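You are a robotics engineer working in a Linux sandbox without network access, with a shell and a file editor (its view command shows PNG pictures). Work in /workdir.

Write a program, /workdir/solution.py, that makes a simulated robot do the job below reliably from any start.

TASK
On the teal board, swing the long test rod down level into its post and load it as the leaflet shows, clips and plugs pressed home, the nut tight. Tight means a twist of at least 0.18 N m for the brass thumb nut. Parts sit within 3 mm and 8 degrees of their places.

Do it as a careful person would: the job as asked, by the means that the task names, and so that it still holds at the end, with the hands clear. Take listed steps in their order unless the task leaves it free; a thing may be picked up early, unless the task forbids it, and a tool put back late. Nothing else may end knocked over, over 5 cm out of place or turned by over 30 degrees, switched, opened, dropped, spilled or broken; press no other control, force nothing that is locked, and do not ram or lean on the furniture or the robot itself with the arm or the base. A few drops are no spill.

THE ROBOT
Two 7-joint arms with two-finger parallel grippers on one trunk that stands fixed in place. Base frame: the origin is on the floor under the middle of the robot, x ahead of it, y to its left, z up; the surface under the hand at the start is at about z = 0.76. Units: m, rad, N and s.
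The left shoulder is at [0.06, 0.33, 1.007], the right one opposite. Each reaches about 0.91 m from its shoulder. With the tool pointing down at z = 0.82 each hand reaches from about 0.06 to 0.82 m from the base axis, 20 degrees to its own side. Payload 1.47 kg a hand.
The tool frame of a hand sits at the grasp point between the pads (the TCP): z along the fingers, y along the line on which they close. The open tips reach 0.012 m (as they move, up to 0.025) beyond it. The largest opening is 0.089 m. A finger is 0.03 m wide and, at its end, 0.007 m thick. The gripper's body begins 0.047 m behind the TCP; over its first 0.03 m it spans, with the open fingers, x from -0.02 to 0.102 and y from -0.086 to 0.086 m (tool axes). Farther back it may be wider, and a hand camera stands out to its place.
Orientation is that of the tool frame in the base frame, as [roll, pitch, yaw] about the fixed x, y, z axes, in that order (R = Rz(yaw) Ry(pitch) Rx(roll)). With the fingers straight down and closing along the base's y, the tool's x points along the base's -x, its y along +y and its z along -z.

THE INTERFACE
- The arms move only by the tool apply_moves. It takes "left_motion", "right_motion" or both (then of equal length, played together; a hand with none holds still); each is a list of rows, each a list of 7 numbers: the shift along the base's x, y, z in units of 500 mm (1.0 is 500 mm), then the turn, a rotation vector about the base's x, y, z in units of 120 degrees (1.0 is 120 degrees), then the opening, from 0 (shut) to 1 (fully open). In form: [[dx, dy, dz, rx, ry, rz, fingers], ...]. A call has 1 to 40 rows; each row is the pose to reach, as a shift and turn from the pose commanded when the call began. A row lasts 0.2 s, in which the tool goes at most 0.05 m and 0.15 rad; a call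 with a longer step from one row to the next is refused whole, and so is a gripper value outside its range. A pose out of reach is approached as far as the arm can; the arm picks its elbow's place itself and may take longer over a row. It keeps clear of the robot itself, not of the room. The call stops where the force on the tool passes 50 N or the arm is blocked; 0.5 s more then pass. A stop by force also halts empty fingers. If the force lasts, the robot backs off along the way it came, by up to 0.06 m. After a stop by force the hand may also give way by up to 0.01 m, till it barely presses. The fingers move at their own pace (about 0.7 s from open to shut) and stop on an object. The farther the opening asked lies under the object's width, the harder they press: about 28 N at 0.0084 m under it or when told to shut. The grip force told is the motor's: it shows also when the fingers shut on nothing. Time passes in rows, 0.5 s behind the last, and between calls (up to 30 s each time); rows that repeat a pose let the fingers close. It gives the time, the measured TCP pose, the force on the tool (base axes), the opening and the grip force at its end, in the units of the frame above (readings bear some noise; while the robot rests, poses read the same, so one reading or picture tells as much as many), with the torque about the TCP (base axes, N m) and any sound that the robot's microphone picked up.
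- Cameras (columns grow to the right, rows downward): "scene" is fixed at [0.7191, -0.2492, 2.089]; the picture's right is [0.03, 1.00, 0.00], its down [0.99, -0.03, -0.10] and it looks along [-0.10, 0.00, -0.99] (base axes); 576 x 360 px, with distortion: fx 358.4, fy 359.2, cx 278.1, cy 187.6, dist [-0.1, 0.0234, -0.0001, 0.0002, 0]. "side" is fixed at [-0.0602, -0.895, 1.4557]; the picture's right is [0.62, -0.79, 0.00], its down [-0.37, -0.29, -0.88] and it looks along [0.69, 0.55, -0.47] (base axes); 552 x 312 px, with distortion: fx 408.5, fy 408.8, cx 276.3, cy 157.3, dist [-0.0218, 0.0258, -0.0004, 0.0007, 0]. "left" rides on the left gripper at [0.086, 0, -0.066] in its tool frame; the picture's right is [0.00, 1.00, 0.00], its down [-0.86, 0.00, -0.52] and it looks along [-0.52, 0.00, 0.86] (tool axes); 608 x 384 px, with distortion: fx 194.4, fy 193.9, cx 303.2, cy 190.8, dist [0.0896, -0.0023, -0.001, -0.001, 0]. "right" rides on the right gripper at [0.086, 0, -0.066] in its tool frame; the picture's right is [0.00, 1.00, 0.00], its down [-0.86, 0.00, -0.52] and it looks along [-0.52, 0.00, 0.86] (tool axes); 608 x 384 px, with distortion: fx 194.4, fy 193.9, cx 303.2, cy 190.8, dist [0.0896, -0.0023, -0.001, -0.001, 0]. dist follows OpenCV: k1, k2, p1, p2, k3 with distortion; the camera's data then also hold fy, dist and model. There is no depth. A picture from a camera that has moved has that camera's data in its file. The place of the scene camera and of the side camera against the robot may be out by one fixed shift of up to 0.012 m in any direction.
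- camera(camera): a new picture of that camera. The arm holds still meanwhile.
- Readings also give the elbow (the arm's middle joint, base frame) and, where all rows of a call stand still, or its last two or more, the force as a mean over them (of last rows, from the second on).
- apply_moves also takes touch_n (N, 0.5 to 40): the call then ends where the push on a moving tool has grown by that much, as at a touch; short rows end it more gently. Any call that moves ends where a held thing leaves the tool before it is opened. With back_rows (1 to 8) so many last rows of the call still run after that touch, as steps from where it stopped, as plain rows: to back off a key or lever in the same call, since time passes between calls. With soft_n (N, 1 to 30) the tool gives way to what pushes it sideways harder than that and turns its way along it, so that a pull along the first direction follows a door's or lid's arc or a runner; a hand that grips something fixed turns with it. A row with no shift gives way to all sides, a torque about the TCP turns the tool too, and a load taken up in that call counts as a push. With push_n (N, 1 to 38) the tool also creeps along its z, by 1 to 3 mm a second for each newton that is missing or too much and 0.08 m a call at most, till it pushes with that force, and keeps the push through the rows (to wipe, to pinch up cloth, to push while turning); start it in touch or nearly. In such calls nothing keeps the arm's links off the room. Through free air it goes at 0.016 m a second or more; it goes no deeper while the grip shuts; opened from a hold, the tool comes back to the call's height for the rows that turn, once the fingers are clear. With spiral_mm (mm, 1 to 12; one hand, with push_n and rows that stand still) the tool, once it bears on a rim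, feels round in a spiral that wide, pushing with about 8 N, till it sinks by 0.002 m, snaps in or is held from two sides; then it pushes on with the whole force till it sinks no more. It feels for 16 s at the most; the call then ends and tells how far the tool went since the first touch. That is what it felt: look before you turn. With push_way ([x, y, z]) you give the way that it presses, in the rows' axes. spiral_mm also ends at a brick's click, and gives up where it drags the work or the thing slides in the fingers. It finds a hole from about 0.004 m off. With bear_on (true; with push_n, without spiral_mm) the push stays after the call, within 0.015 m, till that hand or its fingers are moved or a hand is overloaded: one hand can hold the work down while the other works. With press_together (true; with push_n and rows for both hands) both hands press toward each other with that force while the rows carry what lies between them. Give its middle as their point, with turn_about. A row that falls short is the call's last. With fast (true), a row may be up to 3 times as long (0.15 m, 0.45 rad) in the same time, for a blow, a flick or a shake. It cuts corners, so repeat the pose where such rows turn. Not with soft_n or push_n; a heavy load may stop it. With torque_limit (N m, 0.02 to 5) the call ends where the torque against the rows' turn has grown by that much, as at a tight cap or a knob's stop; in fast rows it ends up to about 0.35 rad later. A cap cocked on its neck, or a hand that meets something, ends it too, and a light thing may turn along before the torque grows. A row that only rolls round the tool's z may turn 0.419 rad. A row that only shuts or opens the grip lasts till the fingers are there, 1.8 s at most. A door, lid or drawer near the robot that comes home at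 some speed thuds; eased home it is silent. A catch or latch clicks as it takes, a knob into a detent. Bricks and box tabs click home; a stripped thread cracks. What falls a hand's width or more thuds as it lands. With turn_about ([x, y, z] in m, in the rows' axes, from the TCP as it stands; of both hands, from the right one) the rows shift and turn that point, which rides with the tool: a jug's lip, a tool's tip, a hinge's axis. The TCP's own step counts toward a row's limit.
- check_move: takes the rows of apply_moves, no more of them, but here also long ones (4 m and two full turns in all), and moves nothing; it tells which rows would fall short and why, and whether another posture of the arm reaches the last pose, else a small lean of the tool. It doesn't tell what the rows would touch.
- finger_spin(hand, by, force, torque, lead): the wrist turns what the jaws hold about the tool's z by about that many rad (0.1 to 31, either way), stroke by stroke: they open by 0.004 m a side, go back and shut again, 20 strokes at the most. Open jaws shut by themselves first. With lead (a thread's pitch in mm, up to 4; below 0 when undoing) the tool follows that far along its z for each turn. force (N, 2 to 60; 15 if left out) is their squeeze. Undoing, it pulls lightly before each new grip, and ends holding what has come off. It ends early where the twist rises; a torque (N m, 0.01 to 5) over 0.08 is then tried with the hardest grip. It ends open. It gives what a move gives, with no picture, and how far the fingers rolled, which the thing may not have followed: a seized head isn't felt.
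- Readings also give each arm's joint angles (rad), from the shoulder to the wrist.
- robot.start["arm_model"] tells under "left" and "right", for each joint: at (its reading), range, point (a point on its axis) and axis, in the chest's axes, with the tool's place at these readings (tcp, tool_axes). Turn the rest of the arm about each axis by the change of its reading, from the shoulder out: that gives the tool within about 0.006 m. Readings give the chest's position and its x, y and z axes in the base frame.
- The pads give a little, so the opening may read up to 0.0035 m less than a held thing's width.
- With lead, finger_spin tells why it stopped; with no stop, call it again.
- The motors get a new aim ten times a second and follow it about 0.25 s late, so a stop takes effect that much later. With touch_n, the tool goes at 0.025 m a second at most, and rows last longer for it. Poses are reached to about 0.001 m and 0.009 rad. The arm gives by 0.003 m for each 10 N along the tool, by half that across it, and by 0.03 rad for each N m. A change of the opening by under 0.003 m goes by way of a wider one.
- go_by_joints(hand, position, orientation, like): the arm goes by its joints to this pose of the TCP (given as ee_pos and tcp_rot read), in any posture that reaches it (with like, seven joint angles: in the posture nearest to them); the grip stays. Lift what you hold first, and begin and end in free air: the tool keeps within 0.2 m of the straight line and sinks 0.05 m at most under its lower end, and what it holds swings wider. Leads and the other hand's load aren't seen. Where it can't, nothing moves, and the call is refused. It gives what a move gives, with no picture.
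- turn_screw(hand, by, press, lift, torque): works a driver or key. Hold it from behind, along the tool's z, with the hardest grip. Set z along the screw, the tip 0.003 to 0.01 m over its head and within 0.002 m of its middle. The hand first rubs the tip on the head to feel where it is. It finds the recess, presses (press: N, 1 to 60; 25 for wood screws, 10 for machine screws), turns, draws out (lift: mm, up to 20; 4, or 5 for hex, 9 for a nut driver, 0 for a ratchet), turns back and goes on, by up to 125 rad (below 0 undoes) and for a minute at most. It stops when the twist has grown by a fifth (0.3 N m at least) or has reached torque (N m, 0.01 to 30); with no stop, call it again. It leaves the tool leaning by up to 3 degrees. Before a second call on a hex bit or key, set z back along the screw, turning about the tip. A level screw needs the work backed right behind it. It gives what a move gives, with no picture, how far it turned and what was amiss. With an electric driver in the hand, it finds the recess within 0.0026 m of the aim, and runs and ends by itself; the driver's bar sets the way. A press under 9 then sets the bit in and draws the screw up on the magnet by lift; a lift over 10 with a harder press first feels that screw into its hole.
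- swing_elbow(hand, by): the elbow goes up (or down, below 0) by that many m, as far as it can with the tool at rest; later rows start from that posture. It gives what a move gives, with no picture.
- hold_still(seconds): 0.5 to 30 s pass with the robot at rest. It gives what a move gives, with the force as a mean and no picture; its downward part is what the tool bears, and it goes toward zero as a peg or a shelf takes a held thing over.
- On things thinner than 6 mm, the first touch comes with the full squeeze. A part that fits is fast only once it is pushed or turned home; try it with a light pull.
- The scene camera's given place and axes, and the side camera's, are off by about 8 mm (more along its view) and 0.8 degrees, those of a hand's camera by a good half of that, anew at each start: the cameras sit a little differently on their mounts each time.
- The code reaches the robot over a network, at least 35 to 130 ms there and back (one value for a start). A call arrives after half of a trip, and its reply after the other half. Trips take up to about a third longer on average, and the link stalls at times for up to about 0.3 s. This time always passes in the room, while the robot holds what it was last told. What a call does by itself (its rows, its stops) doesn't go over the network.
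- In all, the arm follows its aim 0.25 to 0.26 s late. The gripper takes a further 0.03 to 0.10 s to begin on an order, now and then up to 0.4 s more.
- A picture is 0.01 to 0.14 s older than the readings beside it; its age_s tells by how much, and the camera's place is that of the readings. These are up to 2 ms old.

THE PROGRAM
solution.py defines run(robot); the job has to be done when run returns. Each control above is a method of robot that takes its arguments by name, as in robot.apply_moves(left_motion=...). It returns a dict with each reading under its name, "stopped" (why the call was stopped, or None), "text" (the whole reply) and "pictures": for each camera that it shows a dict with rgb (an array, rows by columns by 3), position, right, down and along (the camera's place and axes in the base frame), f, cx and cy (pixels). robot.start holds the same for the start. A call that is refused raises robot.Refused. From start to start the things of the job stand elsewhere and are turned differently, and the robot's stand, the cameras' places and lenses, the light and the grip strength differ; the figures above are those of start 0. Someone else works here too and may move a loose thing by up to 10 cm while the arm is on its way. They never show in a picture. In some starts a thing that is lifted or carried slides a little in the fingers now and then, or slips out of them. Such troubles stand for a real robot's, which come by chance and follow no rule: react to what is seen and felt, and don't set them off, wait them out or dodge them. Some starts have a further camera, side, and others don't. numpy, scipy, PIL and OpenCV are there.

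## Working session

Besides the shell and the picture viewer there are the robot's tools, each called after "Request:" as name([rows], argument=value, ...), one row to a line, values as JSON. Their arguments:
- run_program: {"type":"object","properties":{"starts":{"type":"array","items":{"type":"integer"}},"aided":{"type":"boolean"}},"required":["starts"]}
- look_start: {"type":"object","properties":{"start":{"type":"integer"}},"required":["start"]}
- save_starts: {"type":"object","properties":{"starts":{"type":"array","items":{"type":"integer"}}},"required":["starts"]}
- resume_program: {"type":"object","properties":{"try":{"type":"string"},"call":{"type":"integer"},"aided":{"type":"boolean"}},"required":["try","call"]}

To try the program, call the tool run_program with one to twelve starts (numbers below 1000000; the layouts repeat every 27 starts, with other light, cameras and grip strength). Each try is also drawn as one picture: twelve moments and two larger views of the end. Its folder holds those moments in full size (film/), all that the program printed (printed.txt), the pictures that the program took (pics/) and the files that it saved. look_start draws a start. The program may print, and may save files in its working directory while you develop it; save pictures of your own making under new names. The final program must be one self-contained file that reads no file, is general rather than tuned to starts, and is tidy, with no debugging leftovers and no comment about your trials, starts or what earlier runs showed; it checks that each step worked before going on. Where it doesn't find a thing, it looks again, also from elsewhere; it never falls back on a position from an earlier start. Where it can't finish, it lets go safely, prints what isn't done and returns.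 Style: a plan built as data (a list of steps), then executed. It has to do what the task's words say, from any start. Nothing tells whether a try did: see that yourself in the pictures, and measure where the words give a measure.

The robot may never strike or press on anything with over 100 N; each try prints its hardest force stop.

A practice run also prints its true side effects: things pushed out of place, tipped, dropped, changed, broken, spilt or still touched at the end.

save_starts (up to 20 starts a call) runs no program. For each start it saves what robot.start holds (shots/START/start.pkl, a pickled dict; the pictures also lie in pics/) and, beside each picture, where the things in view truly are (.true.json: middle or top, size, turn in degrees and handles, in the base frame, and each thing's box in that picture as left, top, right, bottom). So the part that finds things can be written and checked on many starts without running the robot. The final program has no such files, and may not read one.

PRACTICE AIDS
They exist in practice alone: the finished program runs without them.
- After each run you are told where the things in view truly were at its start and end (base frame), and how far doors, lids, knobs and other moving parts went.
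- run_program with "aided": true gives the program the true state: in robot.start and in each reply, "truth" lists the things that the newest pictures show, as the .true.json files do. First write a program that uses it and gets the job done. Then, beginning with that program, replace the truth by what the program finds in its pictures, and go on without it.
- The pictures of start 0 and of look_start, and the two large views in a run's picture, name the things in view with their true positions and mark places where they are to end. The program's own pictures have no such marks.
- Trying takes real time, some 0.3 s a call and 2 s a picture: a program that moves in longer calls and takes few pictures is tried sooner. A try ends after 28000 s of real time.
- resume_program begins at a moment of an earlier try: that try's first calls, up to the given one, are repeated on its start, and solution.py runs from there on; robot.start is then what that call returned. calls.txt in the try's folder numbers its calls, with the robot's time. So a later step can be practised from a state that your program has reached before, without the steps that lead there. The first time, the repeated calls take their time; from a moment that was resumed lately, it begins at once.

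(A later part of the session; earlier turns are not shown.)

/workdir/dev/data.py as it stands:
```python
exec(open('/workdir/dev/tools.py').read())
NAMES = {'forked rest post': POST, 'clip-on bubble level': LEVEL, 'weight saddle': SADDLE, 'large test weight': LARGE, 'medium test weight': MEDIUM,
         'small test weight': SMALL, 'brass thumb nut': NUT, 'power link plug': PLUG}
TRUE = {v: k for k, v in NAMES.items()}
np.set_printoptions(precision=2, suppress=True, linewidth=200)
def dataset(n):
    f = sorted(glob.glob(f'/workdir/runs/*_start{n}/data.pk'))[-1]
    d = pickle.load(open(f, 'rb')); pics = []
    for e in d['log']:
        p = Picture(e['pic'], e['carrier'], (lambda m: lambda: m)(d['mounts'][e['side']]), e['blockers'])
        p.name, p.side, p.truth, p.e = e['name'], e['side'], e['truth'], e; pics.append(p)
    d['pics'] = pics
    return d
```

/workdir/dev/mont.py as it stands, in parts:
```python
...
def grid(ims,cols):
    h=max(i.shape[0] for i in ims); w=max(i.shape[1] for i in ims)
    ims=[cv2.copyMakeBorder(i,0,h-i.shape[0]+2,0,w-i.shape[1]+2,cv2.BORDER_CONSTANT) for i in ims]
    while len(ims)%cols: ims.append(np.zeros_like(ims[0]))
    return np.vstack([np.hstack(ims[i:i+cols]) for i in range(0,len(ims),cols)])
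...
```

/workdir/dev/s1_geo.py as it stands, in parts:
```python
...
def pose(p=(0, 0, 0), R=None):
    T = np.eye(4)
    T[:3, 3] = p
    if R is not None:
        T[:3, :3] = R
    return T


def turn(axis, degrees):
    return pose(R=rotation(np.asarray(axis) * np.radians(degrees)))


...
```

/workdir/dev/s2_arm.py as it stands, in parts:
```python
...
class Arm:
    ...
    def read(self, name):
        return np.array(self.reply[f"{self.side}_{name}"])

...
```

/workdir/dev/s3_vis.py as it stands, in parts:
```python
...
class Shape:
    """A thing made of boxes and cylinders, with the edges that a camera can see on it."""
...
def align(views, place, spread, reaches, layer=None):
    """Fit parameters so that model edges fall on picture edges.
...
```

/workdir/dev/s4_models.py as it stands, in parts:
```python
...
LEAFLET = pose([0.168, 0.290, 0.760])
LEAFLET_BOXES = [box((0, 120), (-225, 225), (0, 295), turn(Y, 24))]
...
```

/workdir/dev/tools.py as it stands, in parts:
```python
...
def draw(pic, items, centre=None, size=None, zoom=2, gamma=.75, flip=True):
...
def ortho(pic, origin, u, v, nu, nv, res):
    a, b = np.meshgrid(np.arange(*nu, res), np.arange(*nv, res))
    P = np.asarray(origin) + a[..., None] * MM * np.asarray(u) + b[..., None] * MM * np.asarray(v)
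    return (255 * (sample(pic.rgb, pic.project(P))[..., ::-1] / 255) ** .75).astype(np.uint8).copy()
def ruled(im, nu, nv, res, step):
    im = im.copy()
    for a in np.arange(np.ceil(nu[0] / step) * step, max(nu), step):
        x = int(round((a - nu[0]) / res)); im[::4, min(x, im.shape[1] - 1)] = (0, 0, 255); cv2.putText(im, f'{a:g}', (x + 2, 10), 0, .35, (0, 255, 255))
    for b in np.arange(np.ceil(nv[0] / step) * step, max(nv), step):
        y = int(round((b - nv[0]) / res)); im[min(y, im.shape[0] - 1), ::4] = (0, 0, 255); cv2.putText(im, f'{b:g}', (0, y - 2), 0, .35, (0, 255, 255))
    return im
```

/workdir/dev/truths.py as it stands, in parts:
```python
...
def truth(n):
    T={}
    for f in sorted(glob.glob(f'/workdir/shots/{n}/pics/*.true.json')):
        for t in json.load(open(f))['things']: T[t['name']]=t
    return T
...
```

Request:
run_program(starts=[67,68,69,70,71,72,73,75,76,77,78,79], aided=true)

```text
start 67: the program ran to its end; ended at 106 s after 44 calls; force stops 0; side effects: none; picture: runs/012_start67/film.png
truly, at the start (base frame, m): large test weight middle [0.614, 0.189, 0.778], turned -14.0 degrees; medium test weight middle [0.357, 0.093, 0.777], turned -133.0 degrees; small test weight middle [0.438, 0.166, 0.777], turned 37.0 degrees; forked rest post middle [0.525, -0.34, 0.814], turned -90.0 degrees; weight saddle middle [0.436, 0.277, 0.795], turned 96.0 degrees; brass thumb nut middle [0.346, -0.137, 0.772], turned -180.0 degrees; clip-on bubble level middle [0.518, -0.405, 0.786], turned 116.0 degrees; power link plug middle [0.387, -0.215, 0.778], turned -57.0 degrees; long test rod middle [0.515, -0.13, 0.977], turned to 54.8 degrees (shut 0.0, open 55.0); torque stand middle [0.53, -0.08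, 0.882], turned -90.0 degrees; torque test kit board middle [0.495, -0.08, 0.775], turned -90.0 degrees
truly, at the end (base frame, m): large test weight middle [0.614, 0.189, 0.778], turned -14.0 degrees; medium test weight middle [0.357, 0.093, 0.777], turned -133.0 degrees; small test weight middle [0.438, 0.166, 0.777], turned 37.0 degrees; forked rest post middle [0.525, -0.34, 0.814], turned -90.0 degrees; weight saddle middle [0.436, 0.277, 0.795], turned 96.0 degrees; brass thumb nut middle [0.346, -0.137, 0.772], turned -180.0 degrees; clip-on bubble level middle [0.518, -0.405, 0.786], turned 116.0 degrees; power link plug middle [0.387, -0.215, 0.778], turned -57.0 degrees; red supply lead middle [0.7, -0.45, 0.861]; black switch box middle [0.688, -0.31, 0.865], turned -90.0 degrees; red motor switch middle [0.688, -0.311, 0.878], turned to 12.0 degrees (shut -12.0, open 12.0); black test lead middle [0.719, -0.544, 0.871]; torque stand middle [0.53, -0.08, 0.882], turned -90.0 degrees; black crocodile clip middle [0.767, -0.495, 0.886], turned -90.0 degrees; yellow pointer middle [0.787, -0.44, 0.901], turned to 97.0 degrees (shut 0.0, open 140.0); black crocodile clip middle [0.796, -0.472, 0.893], turned -90.0 degrees
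truly, parts that move: long test rod turns from 0 (shut) to 55 (open) degrees: 54.8 at the start, 54.8 to 54.8 on the way, 54.8 at the end; red motor switch turns from -12 (shut) to 12 (open) degrees: 12 at the start, 12 to 12 on the way, 12 at the end; yellow pointer turns from 0 (shut) to 140 (open) degrees: 97 at the start, 97 to 97 on the way, 97 at the end
board [ 0.08 -0.61  0.    0.    0.   -0.01] [array([-1.6 ,  1.37, -4.14,  0.78,  5.08, -6.46]), array([-0.86,  4.66,  7.96, -3.37, -0.73,  5.25])]

start 68: the program ran to its end; ended at 103 s after 44 calls; force stops 0; side effects: none; picture: runs/012_start68/film.png
truly, at the start (base frame, m): large test weight middle [0.521, 0.314, 0.778], turned -49.0 degrees; medium test weight middle [0.421, 0.307, 0.777], turned -25.0 degrees; small test weight middle [0.411, 0.122, 0.777], turned -132.0 degrees; forked rest post middle [0.575, -0.24, 0.814], turned -90.0 degrees; weight saddle middle [0.674, 0.327, 0.807], turned -95.0 degrees; brass thumb nut middle [0.393, -0.289, 0.773], turned 90.0 degrees; clip-on bubble level middle [0.42, 0.058, 0.786], turned 36.0 degrees; power link plug middle [0.512, -0.313, 0.778], turned 32.0 degrees; long test rod middle [0.565, -0.03, 0.977], turned to 54.8 degrees (shut 0.0, open 55.0); torque stand middle [0.58, 0.02, 0.882], turned -90.0 degrees
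truly, at the end (base frame, m): large test weight middle [0.521, 0.314, 0.778], turned -49.0 degrees; medium test weight middle [0.421, 0.307, 0.777], turned -25.0 degrees; small test weight middle [0.411, 0.122, 0.777], turned -132.0 degrees; forked rest post middle [0.575, -0.24, 0.814], turned -90.0 degrees; weight saddle middle [0.674, 0.327, 0.807], turned -95.0 degrees; brass thumb nut middle [0.393, -0.289, 0.773], turned 90.0 degrees; clip-on bubble level middle [0.42, 0.058, 0.786], turned 36.0 degrees; power link plug middle [0.512, -0.313, 0.778], turned 32.0 degrees; red supply lead middle [0.75, -0.35, 0.861]; black switch box middle [0.738, -0.21, 0.865], turned -90.0 degrees; red motor switch middle [0.738, -0.211, 0.878], turned to 12.0 degrees (shut -12.0, open 12.0); torque stand middle [0.58, 0.02, 0.882], turned -90.0 degrees; black test lead middle [0.769, -0.444, 0.871]; long test rod middle [0.565, -0.03, 0.977], turned to 54.8 degrees (shut 0.0, open 55.0); torque test kit board middle [0.545, 0.02, 0.775], turned -90.0 degrees; tyre dial middle [0.84, -0.338, 0.879], turned -90.0 degrees
truly, parts that move: long test rod turns from 0 (shut) to 55 (open) degrees: 54.8 at the start, 54.8 to 54.8 on the way, 54.8 at the end; red motor switch turns from -12 (shut) to 12 (open) degrees: 12 at the start, 12 to 12 on the way, 12 at the end; yellow pointer turns from 0 (shut) to 140 (open) degrees: 97 at the start, 97 to 97 on the way, 97 at the end
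board [-0.18 -0.03  0.    0.    0.    0.13] [array([ 1.52,  2.01, -7.61, -6.98,  1.14, -1.72]), array([ 0.48,  3.16, -3.38,  1.66, -4.01, -2.47])]

start 69: the program ran to its end; ended at 96 s after 43 calls; force stops 0; side effects: none; picture: runs/012_start69/film.png
truly, at the start (base frame, m): large test weight middle [0.342, 0.283, 0.778], turned 35.0 degrees; medium test weight middle [0.363, 0.182, 0.777], turned 19.0 degrees; small test weight middle [0.325, 0.101, 0.777], turned 6.0 degrees; forked rest post middle [0.475, -0.29, 0.814], turned -90.0 degrees; weight saddle middle [0.408, 0.368, 0.771], turned 0.0 degrees; brass thumb nut middle [0.311, -0.163, 0.779], turned 64.0 degrees; clip-on bubble level middle [0.359, 0.026, 0.786], turned -3.0 degrees; power link plug middle [0.333, -0.288, 0.778], turned -115.0 degrees; long test rod middle [0.465, -0.08, 0.977], turned to 54.8 degrees (shut 0.0, open 55.0); torque stand middle [0.48, -0.03, 0.882], turned -90.0 degrees; torque test kit board middle [0.445, -0.03, 0.775], turned -90.0 degrees
truly, at the end (base frame, m): large test weight middle [0.342, 0.283, 0.778], turned 35.0 degrees; medium test weight middle [0.363, 0.182, 0.777], turned 19.0 degrees; small test weight middle [0.325, 0.101, 0.777], turned 6.0 degrees; forked rest post middle [0.475, -0.29, 0.814], turned -90.0 degrees; weight saddle middle [0.408, 0.368, 0.771], turned 0.0 degrees; brass thumb nut middle [0.311, -0.163, 0.779], turned 64.0 degrees; clip-on bubble level middle [0.359, 0.026, 0.786], turned -3.0 degrees; power link plug middle [0.333, -0.288, 0.778], turned -115.0 degrees; torque stand middle [0.48, -0.03, 0.882], turned -90.0 degrees; long test rod middle [0.465, -0.08, 0.977], turned to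 54.8 degrees (shut 0.0, open 55.0); torque test kit board middle [0.445, -0.03, 0.775], turned -90.0 degrees; black switch box middle [0.638, -0.26, 0.865], turned -90.0 degrees; red motor switch middle [0.638, -0.261, 0.878], turned to 12.0 degrees (shut -12.0, open 12.0); red supply lead middle [0.65, -0.4, 0.861]; black test lead middle [0.669, -0.494, 0.871]; red battery lead middle [0.693, -0.1, 0.88]
truly, parts that move: long test rod turns from 0 (shut) to 55 (open) degrees: 54.8 at the start, 54.8 to 54.8 on the way, 54.8 at the end; red motor switch turns from -12 (shut) to 12 (open) degrees: 12 at the start, 12 to 12 on the way, 12 at the end; yellow pointer turns from 0 (shut) to 140 (open) degrees: 97 at the start, 97 to 97 on the way, 97 at the end
board [ 0.12 -0.14  0.    0.    0.    0.24] [array([ -0.94,   5.09,   3.49,   6.64, -10.09,   9.32]), array([ -0.16,   1.58, -10.29,   1.34,   1.42,  -0.1 ])]

start 70: the program ran to its end; ended at 133 s after 50 calls; force stops 0; side effects: none; picture: runs/012_start70/film.png
truly, at the start (base frame, m): large test weight middle [0.406, 0.101, 0.778], turned -91.0 degrees; medium test weight middle [0.345, 0.077, 0.773], turned 82.0 degrees; small test weight middle [0.35, -0.271, 0.774], turned -167.0 degrees; forked rest post middle [0.525, -0.39, 0.814], turned -90.0 degrees; weight saddle middle [0.62, 0.146, 0.807], turned -28.0 degrees; brass thumb nut middle [0.42, -0.131, 0.779], turned -30.0 degrees; clip-on bubble level middle [0.674, -0.145, 0.782], turned -166.0 degrees; power link plug middle [0.613, -0.419, 0.778], turned -108.0 degrees; long test rod middle [0.515, -0.18, 0.977], turned to 54.8 degrees (shut 0.0, open 55.0); torque stand middle [0.53, -0.13, 0.882],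 turned -90.0 degrees; torque test kit board middle [0.495, -0.13, 0.775], turned -90.0 degrees; red motor switch middle [0.688, -0.361, 0.878], turned to 12.0 degrees (shut -12.0, open 12.0); black switch box middle [0.688, -0.36, 0.865], turned -90.0 degrees; red battery lead middle [0.743, -0.2, 0.88]
truly, at the end (base frame, m): large test weight middle [0.406, 0.101, 0.778], turned -91.0 degrees; medium test weight middle [0.345, 0.077, 0.773], turned 82.0 degrees; small test weight middle [0.35, -0.271, 0.774], turned -167.0 degrees; forked rest post middle [0.525, -0.39, 0.814], turned -90.0 degrees; weight saddle middle [0.62, 0.146, 0.807], turned -28.0 degrees; brass thumb nut middle [0.42, -0.131, 0.779], turned -30.0 degrees; clip-on bubble level middle [0.674, -0.145, 0.782], turned -166.0 degrees; power link plug middle [0.613, -0.419, 0.778], turned -108.0 degrees; red motor switch middle [0.688, -0.361, 0.878], turned to 12.0 degrees (shut -12.0, open 12.0); black switch box middle [0.688, -0.36, 0.865], turned -90.0 degrees; red supply lead middle [0.7, -0.5, 0.861]; black battery lead middle [0.801, -0.377, 0.895]; yellow pointer middle [0.787, -0.49, 0.901], turned to 97.0 degrees (shut 0.0, open 140.0); loose-ended white wire middle [0.804, -0.424, 0.88]; black crocodile clip middle [0.767, -0.545, 0.886], turned -90.0 degrees; tyre dial middle [0.79, -0.488, 0.879], turned -90.0 degrees
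truly, parts that move: long test rod turns from 0 (shut) to 55 (open) degrees: 54.8 at the start, 54.8 to 54.8 on the way, 54.8 at the end; red motor switch turns from -12 (shut) to 12 (open) degrees: 12 at the start, 12 to 12 on the way, 12 at the end; yellow pointer turns from 0 (shut) to 140 (open) degrees: 97 at the start, 97 to 97 on the way, 97 at the end
board [-0.41 -0.14  0.    0.    0.    0.13] [array([-1.05,  2.51,  3.22,  2.66, -3.83, -0.7 ]), array([ 2.86, -2.77, -5.32,  7.08,  0.44,  6.07])]

start 71: the program ran to its end; ended at 107 s after 44 calls; force stops 0; side effects: none; picture: runs/012_start71/film.png
truly, at the start (base frame, m): large test weight middle [0.571, 0.226, 0.778], turned 148.0 degrees; medium test weight middle [0.665, 0.198, 0.777], turned -71.0 degrees; small test weight middle [0.406, -0.058, 0.777], turned 59.0 degrees; forked rest post middle [0.575, -0.34, 0.814], turned -90.0 degrees; weight saddle middle [0.5, 0.305, 0.771], turned 169.0 degrees; brass thumb nut middle [0.385, -0.121, 0.767], turned 152.0 degrees; clip-on bubble level middle [0.445, -0.34, 0.786], turned 93.0 degrees; power link plug middle [0.614, -0.303, 0.778], turned -143.0 degrees; long test rod middle [0.565, -0.13, 0.977], turned to 54.8 degrees (shut 0.0, open 55.0); torque stand middle [0.58, -0.08, 0.882], turned -90.0 degrees; torque test kit board middle [0.545, -0.08, 0.775], turned -90.0 degrees
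truly, at the end (base frame, m): large test weight middle [0.571, 0.226, 0.778], turned 148.0 degrees; medium test weight middle [0.665, 0.198, 0.777], turned -71.0 degrees; small test weight middle [0.406, -0.058, 0.777], turned 59.0 degrees; forked rest post middle [0.575, -0.34, 0.814], turned -90.0 degrees; weight saddle middle [0.5, 0.305, 0.771], turned 169.0 degrees; brass thumb nut middle [0.385, -0.121, 0.767], turned 152.0 degrees; clip-on bubble level middle [0.445, -0.34, 0.786], turned 93.0 degrees; power link plug middle [0.614, -0.303, 0.778], turned -143.0 degrees; torque stand middle [0.58, -0.08, 0.882], turned -90.0 degrees; long test rod middle [0.565, -0.13, 0.977], turned to 54.8 degrees (shut 0.0, open 55.0); torque test kit board middle [0.545, -0.08, 0.775], turned -90.0 degrees; black switch box middle [0.738, -0.31, 0.865], turned -90.0 degrees; red motor switch middle [0.738, -0.311, 0.878], turned to 12.0 degrees (shut -12.0, open 12.0); red supply lead middle [0.75, -0.45, 0.861]; black test lead middle [0.769, -0.544, 0.871]; red battery lead middle [0.793, -0.15, 0.88]
truly, parts that move: long test rod turns from 0 (shut) to 55 (open) degrees: 54.8 at the start, 54.8 to 54.8 on the way, 54.8 at the end; red motor switch turns from -12 (shut) to 12 (open) degrees: 12 at the start, 12 to 12 on the way, 12 at the end; yellow pointer turns from 0 (shut) to 140 (open) degrees: 97 at the start, 97 to 97 on the way, 97 at the end
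board [ 0.3  -0.12  0.    0.    0.   -0.43] [array([-2.73,  1.04, -1.64,  7.37,  4.8 ,  4.69]), array([-4.87, -0.28,  5.13, -8.67,  4.44, -5.32])]

start 72: the program ran to its end; ended at 111 s after 44 calls; force stops 0; side effects: none; picture: runs/012_start72/film.png
truly, at the start (base frame, m): large test weight middle [0.452, 0.16, 0.778], turned 56.0 degrees; medium test weight middle [0.628, 0.388, 0.765], turned 83.0 degrees; small test weight middle [0.398, -0.009, 0.773], turned -30.0 degrees; forked rest post middle [0.575, -0.24, 0.814], turned -90.0 degrees; weight saddle middle [0.424, 0.29, 0.807], turned 19.0 degrees; brass thumb nut middle [0.45, 0.084, 0.779], turned -104.0 degrees; clip-on bubble level middle [0.52, -0.258, 0.786], turned 176.0 degrees; power link plug middle [0.616, -0.222, 0.778], turned 129.0 degrees; long test rod middle [0.565, -0.03, 0.977], turned to 54.8 degrees (shut 0.0, open 55.0); torque stand middle [0.58, 0.02, 0.882], turned -90.0 degrees
truly, at the end (base frame, m): large test weight middle [0.452, 0.16, 0.778], turned 56.0 degrees; medium test weight middle [0.654, 0.47, 0.765], turned 83.0 degrees; small test weight middle [0.398, -0.009, 0.773], turned -30.0 degrees; forked rest post middle [0.575, -0.24, 0.814], turned -90.0 degrees; weight saddle middle [0.424, 0.29, 0.807], turned 19.0 degrees; brass thumb nut middle [0.45, 0.084, 0.779], turned -104.0 degrees; clip-on bubble level middle [0.52, -0.258, 0.786], turned 176.0 degrees; power link plug middle [0.616, -0.222, 0.778], turned 129.0 degrees; black switch box middle [0.738, -0.21, 0.865], turned -90.0 degrees; red motor switch middle [0.738, -0.21, 0.878], turned to 12.0 degrees (shut -12.0, open 12.0); red supply lead middle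 [0.75, -0.35, 0.861]; torque stand middle [0.58, 0.02, 0.882], turned -90.0 degrees; long test rod middle [0.565, -0.03, 0.977], turned to 54.8 degrees (shut 0.0, open 55.0); black test lead middle [0.769, -0.443, 0.871]; torque test kit board middle [0.545, 0.02, 0.775], turned -90.0 degrees; black crocodile clip middle [0.817, -0.395, 0.886], turned -90.0 degrees
truly, parts that move: long test rod turns from 0 (shut) to 55 (open) degrees: 54.8 at the start, 54.8 to 54.8 on the way, 54.8 at the end; red motor switch turns from -12 (shut) to 12 (open) degrees: 12 at the start, 12 to 12 on the way, 12 at the end; yellow pointer turns from 0 (shut) to 140 (open) degrees: 97 at the start, 97 to 97 on the way, 97 at the end
board [ 0.28 -0.47  0.    0.    0.    0.05] [array([-7.16,  3.9 , -1.32,  2.73,  5.77, -3.27]), array([ 1.79, -1.19, -5.92,  4.64, -4.49, -3.79])]

start 73: the program ran to its end; ended at 118 s after 42 calls; force stops 0; side effects: none; picture: runs/012_start73/film.png
truly, at the start (base frame, m): large test weight middle [0.507, 0.205, 0.778], turned -170.0 degrees; medium test weight middle [0.343, -0.096, 0.773], turned 138.0 degrees; small test weight middle [0.345, 0.208, 0.772], turned -1.0 degrees; forked rest post middle [0.525, -0.34, 0.814], turned -90.0 degrees; weight saddle middle [0.687, -0.011, 0.771], turned -93.0 degrees; brass thumb nut middle [0.419, -0.374, 0.779], turned -71.0 degrees; clip-on bubble level middle [0.539, -0.432, 0.768], turned -70.0 degrees; power link plug middle [0.632, -0.271, 0.779], turned -110.0 degrees; long test rod middle [0.515, -0.13, 0.977], turned to 54.8 degrees (shut 0.0, open 55.0); torque stand middle [0.53, -0.08, 0.882], turned -90.0 degrees; torque test kit board middle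 [0.495, -0.08, 0.775], turned -90.0 degrees
truly, at the end (base frame, m): large test weight middle [0.507, 0.205, 0.778], turned -170.0 degrees; medium test weight middle [0.343, -0.096, 0.773], turned 138.0 degrees; small test weight middle [0.345, 0.208, 0.772], turned -1.0 degrees; forked rest post middle [0.525, -0.34, 0.814], turned -90.0 degrees; weight saddle middle [0.687, -0.011, 0.771], turned -93.0 degrees; brass thumb nut middle [0.419, -0.374, 0.779], turned -71.0 degrees; clip-on bubble level middle [0.539, -0.432, 0.768], turned -70.0 degrees; power link plug middle [0.632, -0.271, 0.779], turned -110.0 degrees; red supply lead middle [0.7, -0.45, 0.861]; black switch box middle [0.688, -0.31, 0.865], turned -90.0 degrees; red motor switch middle [0.688, -0.31, 0.878], turned to 12.0 degrees (shut -12.0, open 12.0); black test lead middle [0.719, -0.543, 0.871]; black crocodile clip middle [0.767, -0.495, 0.886], turned -90.0 degrees; yellow pointer middle [0.787, -0.44, 0.901], turned to 97.0 degrees (shut 0.0, open 140.0); black crocodile clip middle [0.796, -0.471, 0.893], turned -90.0 degrees; tyre dial middle [0.79, -0.437, 0.879], turned -90.0 degrees
truly, parts that move: long test rod turns from 0 (shut) to 55 (open) degrees: 54.8 at the start, 54.8 to 54.8 on the way, 54.8 at the end; red motor switch turns from -12 (shut) to 12 (open) degrees: 12 at the start, 12 to 12 on the way, 12 at the end; yellow pointer turns from 0 (shut) to 140 (open) degrees: 97 at the start, 97 to 97 on the way, 97 at the end
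board [-0.1  -0.37  0.    0.    0.    0.21] [array([-5.9 ,  0.45,  2.91, -2.66,  4.02,  4.18]), array([-2.31,  3.02,  3.55, -4.46, -0.84,  0.63])]
weight saddle no camera could be brought to a view

start 75: the program ran to its end; ended at 124 s after 46 calls; force stops 0; side effects: none; picture: runs/012_start75/film.png
truly, at the start (base frame, m): large test weight middle [0.422, 0.229, 0.778], turned 27.0 degrees; medium test weight middle [0.406, 0.007, 0.777], turned -140.0 degrees; small test weight middle [0.399, 0.152, 0.773], turned 43.0 degrees; forked rest post middle [0.575, -0.34, 0.814], turned -90.0 degrees; weight saddle middle [0.681, -0.102, 0.807], turned 82.0 degrees; brass thumb nut middle [0.612, -0.389, 0.779], turned 41.0 degrees; clip-on bubble level middle [0.524, -0.352, 0.786], turned 50.0 degrees; power link plug middle [0.453, -0.141, 0.778], turned 68.0 degrees; long test rod middle [0.565, -0.13, 0.977], turned to 54.8 degrees (shut 0.0, open 55.0); torque stand middle [0.58, -0.08, 0.882], turned -90.0 degrees; torque test kit board middle [0.545, -0.08, 0.775], turned -90.0 degrees; red motor switch middle [0.738, -0.311, 0.878], turned to 12.0 degrees (shut -12.0, open 12.0); black switch box middle [0.738, -0.31, 0.865], turned -90.0 degrees
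truly, at the end (base frame, m): large test weight middle [0.422, 0.229, 0.778], turned 27.0 degrees; medium test weight middle [0.406, 0.007, 0.777], turned -140.0 degrees; small test weight middle [0.399, 0.152, 0.773], turned 43.0 degrees; forked rest post middle [0.575, -0.34, 0.814], turned -90.0 degrees; weight saddle middle [0.681, -0.102, 0.807], turned 82.0 degrees; brass thumb nut middle [0.612, -0.389, 0.779], turned 41.0 degrees; clip-on bubble level middle [0.524, -0.352, 0.786], turned 50.0 degrees; power link plug middle [0.453, -0.141, 0.778], turned 68.0 degrees; red supply lead middle [0.75, -0.45, 0.861]; black switch box middle [0.738, -0.31, 0.865], turned -90.0 degrees; red motor switch middle [0.738, -0.311, 0.878], turned to 12.0 degrees (shut -12.0, open 12.0); black test lead middle [0.769, -0.544, 0.871]; black crocodile clip middle [0.817, -0.495, 0.886], turned -90.0 degrees; yellow pointer middle [0.837, -0.44, 0.901], turned to 97.0 degrees (shut 0.0, open 140.0); black crocodile clip middle [0.846, -0.472, 0.893], turned -90.0 degrees; tyre dial middle [0.84, -0.438, 0.879], turned -90.0 degrees
truly, parts that move: long test rod turns from 0 (shut) to 55 (open) degrees: 54.8 at the start, 54.8 to 54.8 on the way, 54.8 at the end; red motor switch turns from -12 (shut) to 12 (open) degrees: 12 at the start, 12 to 12 on the way, 12 at the end; yellow pointer turns from 0 (shut) to 140 (open) degrees: 97 at the start, 97 to 97 on the way, 97 at the end
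board [ 0.33 -0.51  0.    0.    0.   -0.4 ] [array([-7.06,  0.3 ,  6.09,  6.62,  1.07,  3.94]), array([ -0.32,  -3.4 ,   0.13, -12.22,  -8.82,   2.33])]

start 76: the program crashed; ended at 0 s after 0 calls; force stops 0; side effects: none; picture: runs/012_start76/film.png
truly, at the start (base frame, m): large test weight middle [0.531, 0.287, 0.766], turned -27.0 degrees; medium test weight middle [0.684, 0.262, 0.773], turned -40.0 degrees; small test weight middle [0.485, 0.191, 0.777], turned -51.0 degrees; forked rest post middle [0.625, -0.34, 0.814], turned -90.0 degrees; weight saddle middle [0.678, 0.151, 0.807], turned 42.0 degrees; brass thumb nut middle [0.701, -0.304, 0.779], turned 179.0 degrees; clip-on bubble level middle [0.623, -0.434, 0.774], turned -112.0 degrees; power link plug middle [0.58, -0.374, 0.778], turned 115.0 degrees; long test rod middle [0.615, -0.13, 0.977], turned to 54.8 degrees (shut 0.0, open 55.0)
truly, at the end (base frame, m): large test weight middle [0.531, 0.287, 0.766], turned -27.0 degrees; medium test weight middle [0.684, 0.262, 0.773], turned -40.0 degrees; small test weight middle [0.485, 0.191, 0.777], turned -51.0 degrees; forked rest post middle [0.625, -0.34, 0.814], turned -90.0 degrees; weight saddle middle [0.678, 0.151, 0.807], turned 42.0 degrees; brass thumb nut middle [0.701, -0.304, 0.779], turned 179.0 degrees; clip-on bubble level middle [0.623, -0.434, 0.774], turned -112.0 degrees; power link plug middle [0.58, -0.374, 0.778], turned 115.0 degrees; long test rod middle [0.615, -0.13, 0.977], turned to 54.8 degrees (shut 0.0, open 55.0)
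truly, parts that move: long test rod turns from 0 (shut) to 55 (open) degrees: 54.8 at the start, 54.8 to 54.8 on the way, 54.8 at the end
Traceback (most recent call last):
  File "solution.py", line 974, in run
    Bt = pose(np.array(T['torque stand']['centre']) * [1, 1, 0] - [0.035, 0, 0])
                       ~^^^^^^^^^^^^^^^^
KeyError: 'torque stand'

start 77: the program ran to its end; ended at 107 s after 45 calls; force stops 0; side effects: none; picture: runs/012_start77/film.png
truly, at the start (base frame, m): large test weight middle [0.351, 0.32, 0.777], turned 78.0 degrees; medium test weight middle [0.543, 0.372, 0.777], turned -57.0 degrees; small test weight middle [0.378, 0.224, 0.777], turned 31.0 degrees; forked rest post middle [0.525, -0.19, 0.814], turned -90.0 degrees; weight saddle middle [0.618, 0.334, 0.807], turned 155.0 degrees; brass thumb nut middle [0.365, 0.025, 0.779], turned -65.0 degrees; clip-on bubble level middle [0.622, -0.201, 0.786], turned 125.0 degrees; power link plug middle [0.492, -0.201, 0.778], turned 116.0 degrees; long test rod middle [0.515, 0.02, 0.977], turned to 54.8 degrees (shut 0.0, open 55.0); torque stand middle [0.53, 0.07, 0.882], turned -90.0 degrees; red motor switch middle [0.688, -0.16, 0.878], turned to 12.0 degrees (shut -12.0, open 12.0); black switch box middle [0.688, -0.16, 0.865], turned -90.0 degrees; red battery lead middle [0.743, 0.0, 0.88]; red crocodile clip middle [0.809, -0.028, 0.963], turned -85.0 degrees; torque test kit board middle [0.495, 0.07, 0.775], turned -90.0 degrees; black battery lead middle [0.801, -0.177, 0.895]
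truly, at the end (base frame, m): large test weight middle [0.351, 0.32, 0.777], turned 78.0 degrees; medium test weight middle [0.543, 0.372, 0.777], turned -57.0 degrees; small test weight middle [0.378, 0.224, 0.777], turned 31.0 degrees; forked rest post middle [0.525, -0.19, 0.814], turned -90.0 degrees; weight saddle middle [0.618, 0.334, 0.807], turned 155.0 degrees; brass thumb nut middle [0.365, 0.025, 0.779], turned -65.0 degrees; clip-on bubble level middle [0.622, -0.201, 0.786], turned 125.0 degrees; power link plug middle [0.492, -0.201, 0.778], turned 116.0 degrees; black switch box middle [0.688, -0.16, 0.865], turned -90.0 degrees; torque stand middle [0.53, 0.07, 0.882], turned -90.0 degrees; red motor switch middle [0.688, -0.16, 0.878], turned to 12.0 degrees (shut -12.0, open 12.0); red supply lead middle [0.7, -0.3, 0.861]; long test rod middle [0.515, 0.02, 0.977], turned to 54.8 degrees (shut 0.0, open 55.0); torque test kit board middle [0.495, 0.07, 0.775], turned -90.0 degrees; black test lead middle [0.719, -0.393, 0.871]; black battery lead middle [0.801, -0.177, 0.895]
truly, parts that move: long test rod turns from 0 (shut) to 55 (open) degrees: 54.8 at the start, 54.8 to 54.8 on the way, 54.8 at the end; red motor switch turns from -12 (shut) to 12 (open) degrees: 12 at the start, 12 to 12 on the way, 12 at the end; yellow pointer turns from 0 (shut) to 140 (open) degrees: 97 at the start, 97 to 97 on the way, 97 at the end
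board [ 0.51 -0.17  0.    0.    0.    0.37] [array([-4.73,  4.11, -6.54,  2.44, -5.74,  1.3 ]), array([-4.15, -1.23,  1.42,  3.33, -8.64, -2.74])]

start 78: the program ran to its end; ended at 123 s after 46 calls; force stops 0; side effects: none; picture: runs/012_start78/film.png
truly, at the start (base frame, m): large test weight middle [0.679, 0.261, 0.774], turned -82.0 degrees; medium test weight middle [0.469, 0.164, 0.777], turned -32.0 degrees; small test weight middle [0.521, -0.213, 0.777], turned -94.0 degrees; forked rest post middle [0.625, -0.34, 0.814], turned -90.0 degrees; weight saddle middle [0.553, 0.245, 0.807], turned 163.0 degrees; brass thumb nut middle [0.744, -0.063, 0.772], turned -134.0 degrees; clip-on bubble level middle [0.501, -0.074, 0.786], turned 53.0 degrees; power link plug middle [0.696, -0.35, 0.778], turned -94.0 degrees; long test rod middle [0.615, -0.13, 0.977], turned to 54.8 degrees (shut 0.0, open 55.0); torque stand middle [0.63, -0.08, 0.882], turned -90.0 degrees; torque test kit board middle [0.595, -0.08, 0.775], turned -90.0 degrees; red motor switch middle [0.788, -0.311, 0.878], turned to 12.0 degrees (shut -12.0, open 12.0)
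truly, at the end (base frame, m): large test weight middle [0.679, 0.261, 0.774], turned -82.0 degrees; medium test weight middle [0.469, 0.164, 0.777], turned -32.0 degrees; small test weight middle [0.521, -0.213, 0.777], turned -94.0 degrees; forked rest post middle [0.625, -0.34, 0.814], turned -90.0 degrees; weight saddle middle [0.553, 0.245, 0.807], turned 163.0 degrees; brass thumb nut middle [0.744, -0.063, 0.772], turned -134.0 degrees; clip-on bubble level middle [0.501, -0.074, 0.786], turned 53.0 degrees; power link plug middle [0.696, -0.35, 0.778], turned -94.0 degrees; red supply lead middle [0.8, -0.45, 0.861]; red motor switch middle [0.788, -0.311, 0.878], turned to 12.0 degrees (shut -12.0, open 12.0); black switch box middle [0.788, -0.31, 0.865], turned -90.0 degrees; black test lead middle [0.819, -0.544, 0.871]; black crocodile clip middle [0.867, -0.495, 0.886], turned -90.0 degrees; yellow pointer middle [0.887, -0.44, 0.901], turned to 97.0 degrees (shut 0.0, open 140.0); black crocodile clip middle [0.896, -0.472, 0.893], turned -90.0 degrees; loose-ended white wire middle [0.904, -0.374, 0.88]
truly, parts that move: long test rod turns from 0 (shut) to 55 (open) degrees: 54.8 at the start, 54.8 to 54.8 on the way, 54.8 at the end; red motor switch turns from -12 (shut) to 12 (open) degrees: 12 at the start, 12 to 12 on the way, 12 at the end; yellow pointer turns from 0 (shut) to 140 (open) degrees: 97 at the start, 97 to 97 on the way, 97 at the end
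board [ 0.55 -0.52  0.    0.    0.    0.4 ] [array([-8.8 ,  2.77,  3.58, -3.49,  5.47,  2.77]), array([  2.41,  -2.11, -10.22,   4.45,  -0.61,   4.4 ])]

start 79: the program ran to its end; ended at 107 s after 44 calls; force stops 0; side effects: none; picture: runs/012_start79/film.png
truly, at the start (base frame, m): large test weight middle [0.523, 0.246, 0.766], turned -71.0 degrees; medium test weight middle [0.346, -0.045, 0.773], turned -104.0 degrees; small test weight middle [0.401, 0.069, 0.777], turned -23.0 degrees; forked rest post middle [0.525, -0.39, 0.814], turned -90.0 degrees; weight saddle middle [0.625, 0.155, 0.807], turned 16.0 degrees; brass thumb nut middle [0.553, -0.477, 0.767], turned 163.0 degrees; clip-on bubble level middle [0.352, -0.477, 0.768], turned -3.0 degrees; power link plug middle [0.558, -0.438, 0.778], turned -18.0 degrees; long test rod middle [0.515, -0.18, 0.977], turned to 54.8 degrees (shut 0.0, open 55.0); torque stand middle [0.53, -0.13, 0.882], turned -90.0 degrees; torque test kit board middle [0.495, -0.13, 0.775], turned -90.0 degrees
truly, at the end (base frame, m): large test weight middle [0.523, 0.246, 0.766], turned -71.0 degrees; medium test weight middle [0.346, -0.045, 0.773], turned -104.0 degrees; small test weight middle [0.401, 0.069, 0.777], turned -23.0 degrees; forked rest post middle [0.525, -0.39, 0.814], turned -90.0 degrees; weight saddle middle [0.625, 0.155, 0.807], turned 16.0 degrees; brass thumb nut middle [0.553, -0.477, 0.767], turned 163.0 degrees; clip-on bubble level middle [0.352, -0.477, 0.768], turned -3.0 degrees; power link plug middle [0.573, -0.38, 0.778], turned -8.0 degrees; red supply lead middle [0.7, -0.5, 0.861]; black switch box middle [0.688, -0.36, 0.865], turned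 -90.0 degrees; red motor switch middle [0.688, -0.361, 0.878], turned to 12.0 degrees (shut -12.0, open 12.0); black test lead middle [0.719, -0.594, 0.871]; black crocodile clip middle [0.767, -0.545, 0.886], turned -90.0 degrees; yellow pointer middle [0.787, -0.49, 0.901], turned to 97.0 degrees (shut 0.0, open 140.0); black crocodile clip middle [0.796, -0.522, 0.893], turned -90.0 degrees; tyre dial middle [0.79, -0.488, 0.879], turned -90.0 degrees
truly, parts that move: long test rod turns from 0 (shut) to 55 (open) degrees: 54.8 at the start, 54.8 to 54.8 on the way, 54.8 at the end; red motor switch turns from -12 (shut) to 12 (open) degrees: 12 at the start, 12 to 12 on the way, 12 at the end; yellow pointer turns from 0 (shut) to 140 (open) degrees: 97 at the start, 97 to 97 on the way, 97 at the end
board [-0.14  0.25  0.    0.    0.    0.23] [array([ 6.15,  1.77, -7.53,  0.97,  0.59,  0.6 ]), array([ -5.01,   0.61,  13.51,  -1.31,   4.43, -11.36])]
```

```bash
cd /workdir
cat > dev/m4.py <<'E'
exec(open('/workdir/dev/data.py').read())
ims = []
for n in (73, 62, 60):
    d = dataset(n); ov = [p for p in d['pics'] if p.name == 'ov']
    S = Shape(LEAFLET @ np.array(LEAFLET_BOXES), spacing=8); S.own = True
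    ims += [draw(ov[i], [(S, d['board'])], zoom=1.4) for i in (3, 5)]
cv2.imwrite('/workdir/view/a.png', grid(ims, 2))
print([ (k, v) for k, v in ov[5].truth.items() if 'leaf' in k])
E
python3 dev/m4.py
```

```text
[('torque test leaflet', {'name': 'torque test leaflet', 'centre': [0.786, 0.253, 0.893], 'size': [0.42, 0.193, 0.265], 'yaw': -89.0, 'tilt': 0, 'foot_top_z': [0.76, 1.025]})]
```

View /workdir/view/a.png

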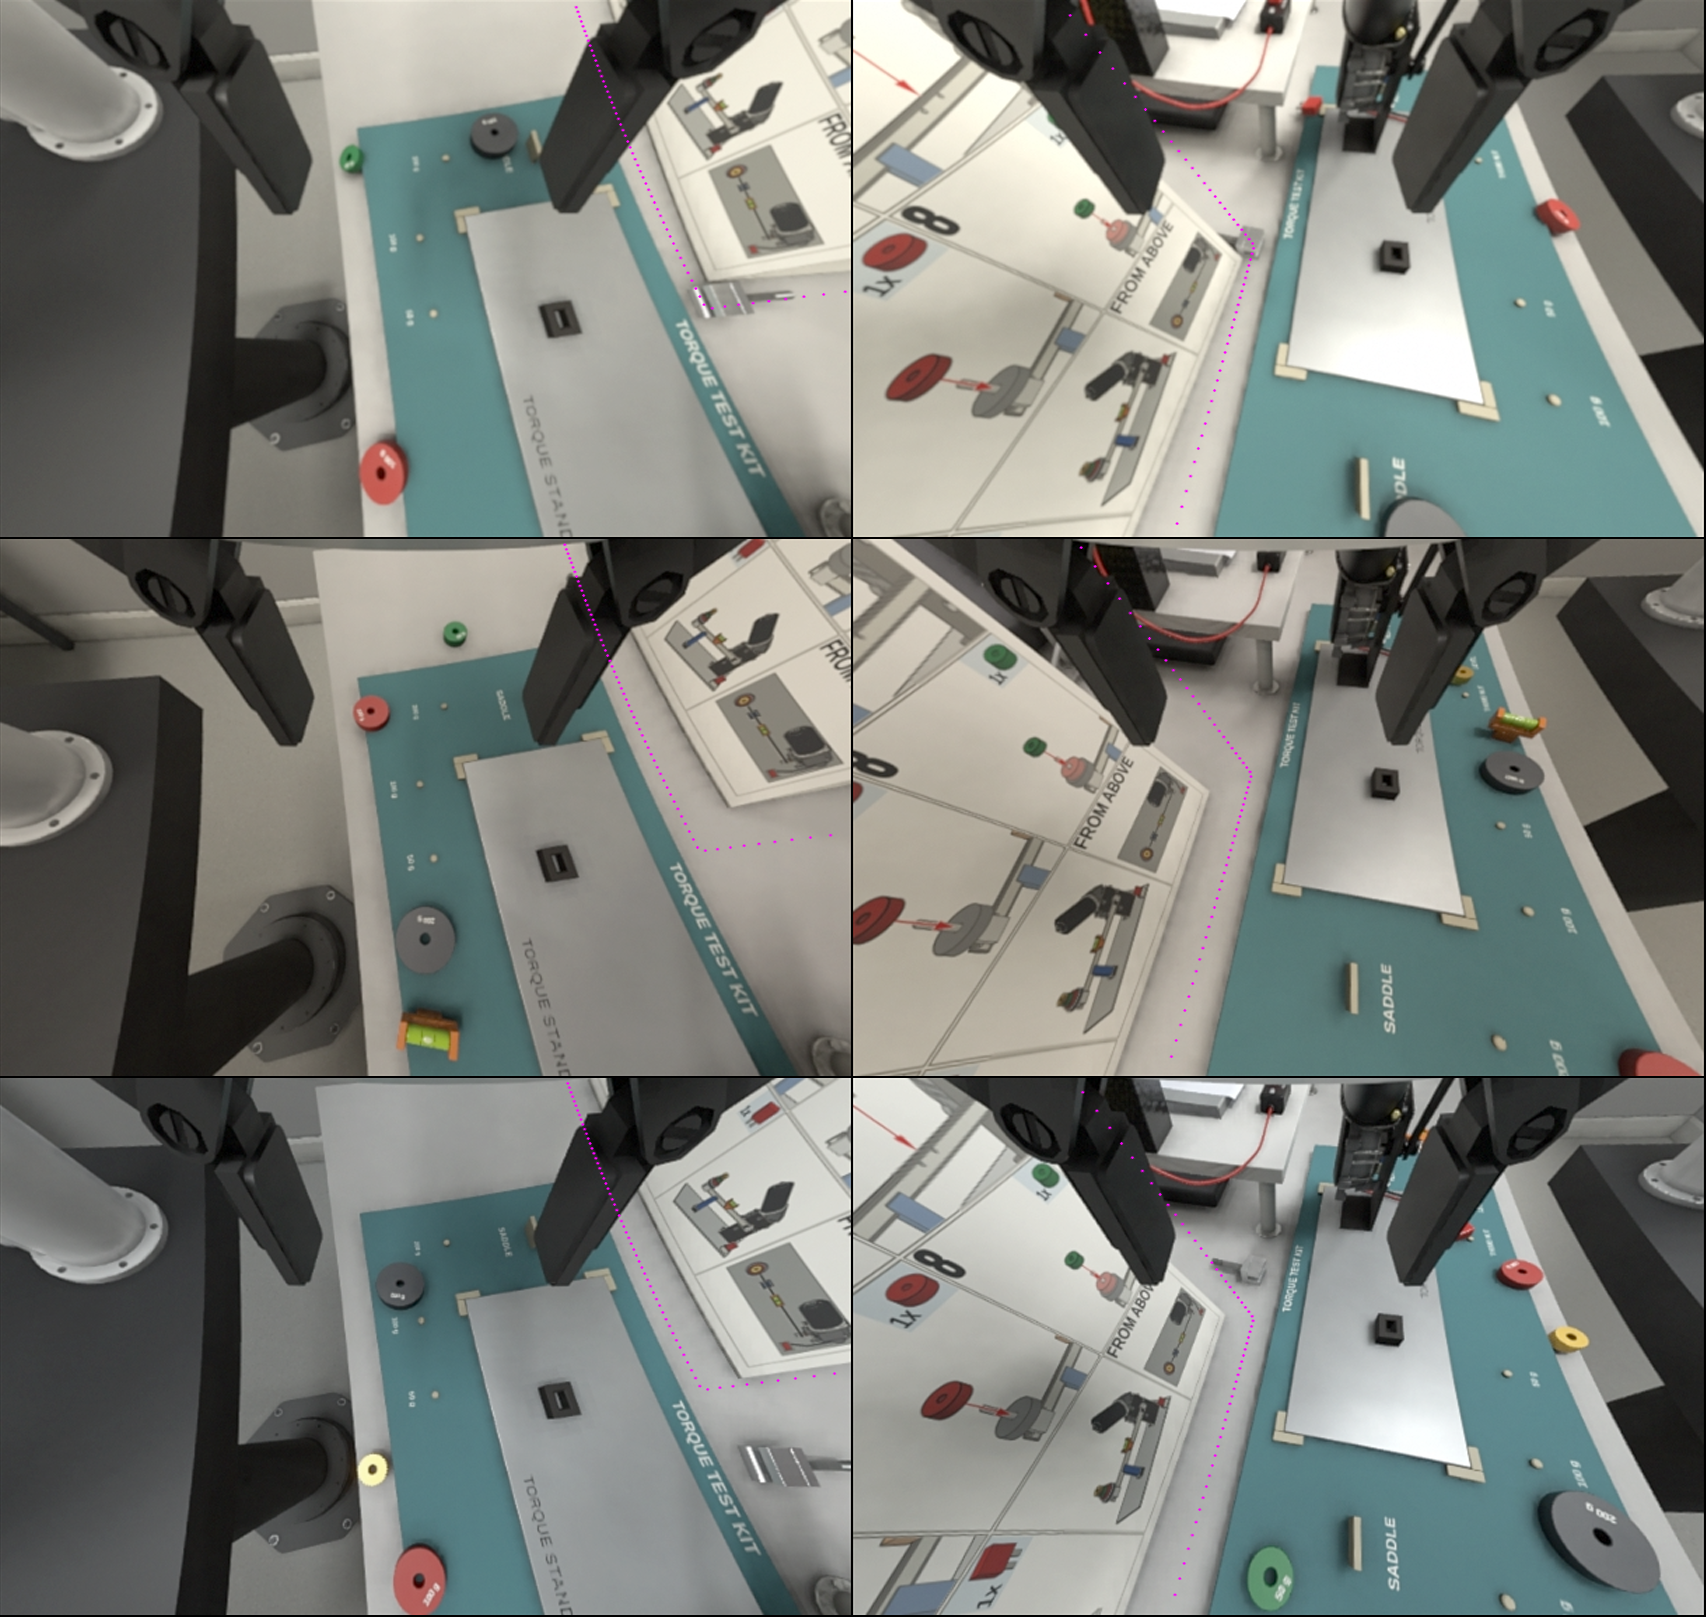

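```bash
cd /workdir; cat > dev/m5.py <<'E'
exec(open('/workdir/dev/data.py').read())
ALL = [n for n in range(54, 80) if n not in (74, 76)]
for n in ALL:
    d = dataset(n); t = d['pics'][-1].truth.get('torque test leaflet')
    print(n, np.round((np.array(t['centre']) - d['Bt'][:3, 3]) * 1000)[:2], t['yaw'], end=' | ')
ims = []
for n, i in ((73, 5), (60, 5), (60, 3)):
    d = dataset(n); ov = [p for p in d['pics'] if p.name == 'ov']; t = ov[5].truth['torque test leaflet']
    F = pose(np.array(t['centre']) * [1, 1, 0] + [0, 0, .76]) @ turn(Z, t['yaw'] + 90) @ pose([-.0965, 0, 0]) @ turn(Y, float(sys.argv[1]))
    nu, nv = (-230, 230), (-310, 20)
    ims.append(ruled(ortho(ov[i], F[:3, 3], -F[:3, 1], -F[:3, 2], nu, nv, .8), nu, nv, .8, 50))
cv2.imwrite('/workdir/view/a.png', grid(ims, 3))
E
python3 dev/m5.py 22
```

```text
54 [271. 322.] -89.0 | 55 [299. 304.] -90.0 | 56 [285. 290.] -90.0 | 57 [287. 301.] -94.0 | 58 [290. 291.] -93.0 | 59 [270. 287.] -89.0 | 60 [291. 283.] -89.0 | 61 [300. 297.] -91.0 | 62 [296. 315.] -88.0 | 63 [282. 300.] -81.0 | 64 [281. 289.] -93.0 | 65 [289. 299.] -94.0 | 66 [265. 280.] -90.0 | 67 [291. 316.] -91.0 | 68 [277. 309.] -87.0 | 69 [291. 306.] -83.0 | 70 [277. 285.] -89.0 | 71 [285. 296.] -94.0 | 72 [294. 287.] -85.0 | 73 [287. 292.] -94.0 | 75 [294. 292.] -84.0 | 77 [278. 287.] -90.0 | 78 [285. 300.] -87.0 | 79 [282. 291.] -90.0 | 
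```

View /workdir/view/a.png

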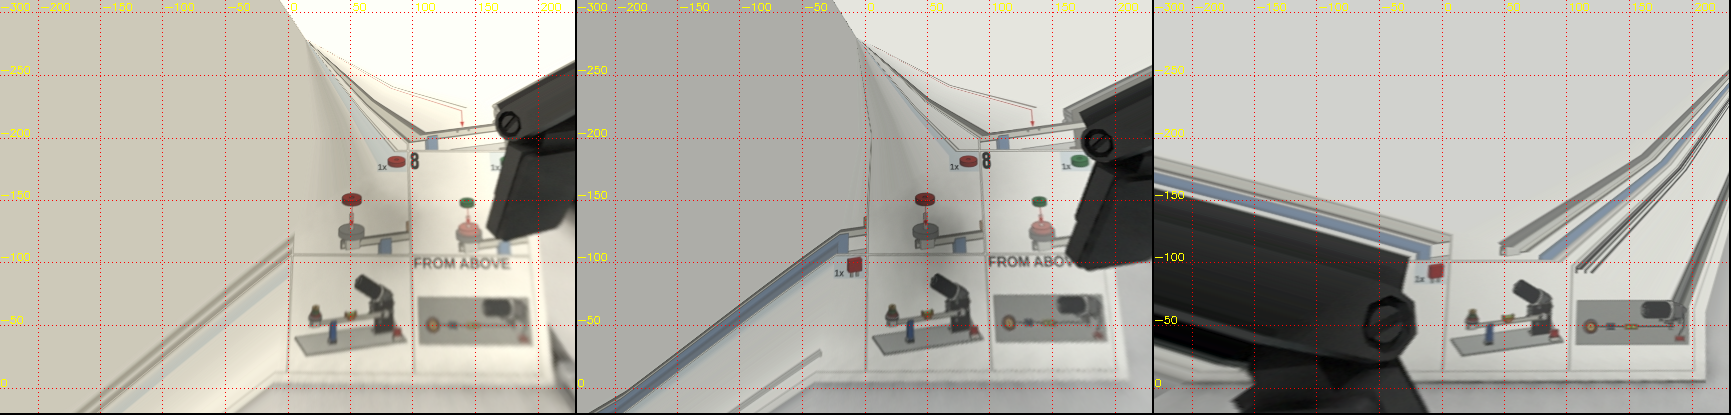

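```bash
cd /workdir; sed -i 's/^    print(n, np.round.*/    pass/; s/^for n in ALL:/for n in []:/; s/(-230, 230), (-310, 20)/(-30, 230), (-220, 20)/; s/\.8)/.45)/; s/\.8, 50/.45, 20/' dev/m5.py; python3 dev/m5.py 28
```

```text
(no output)
```

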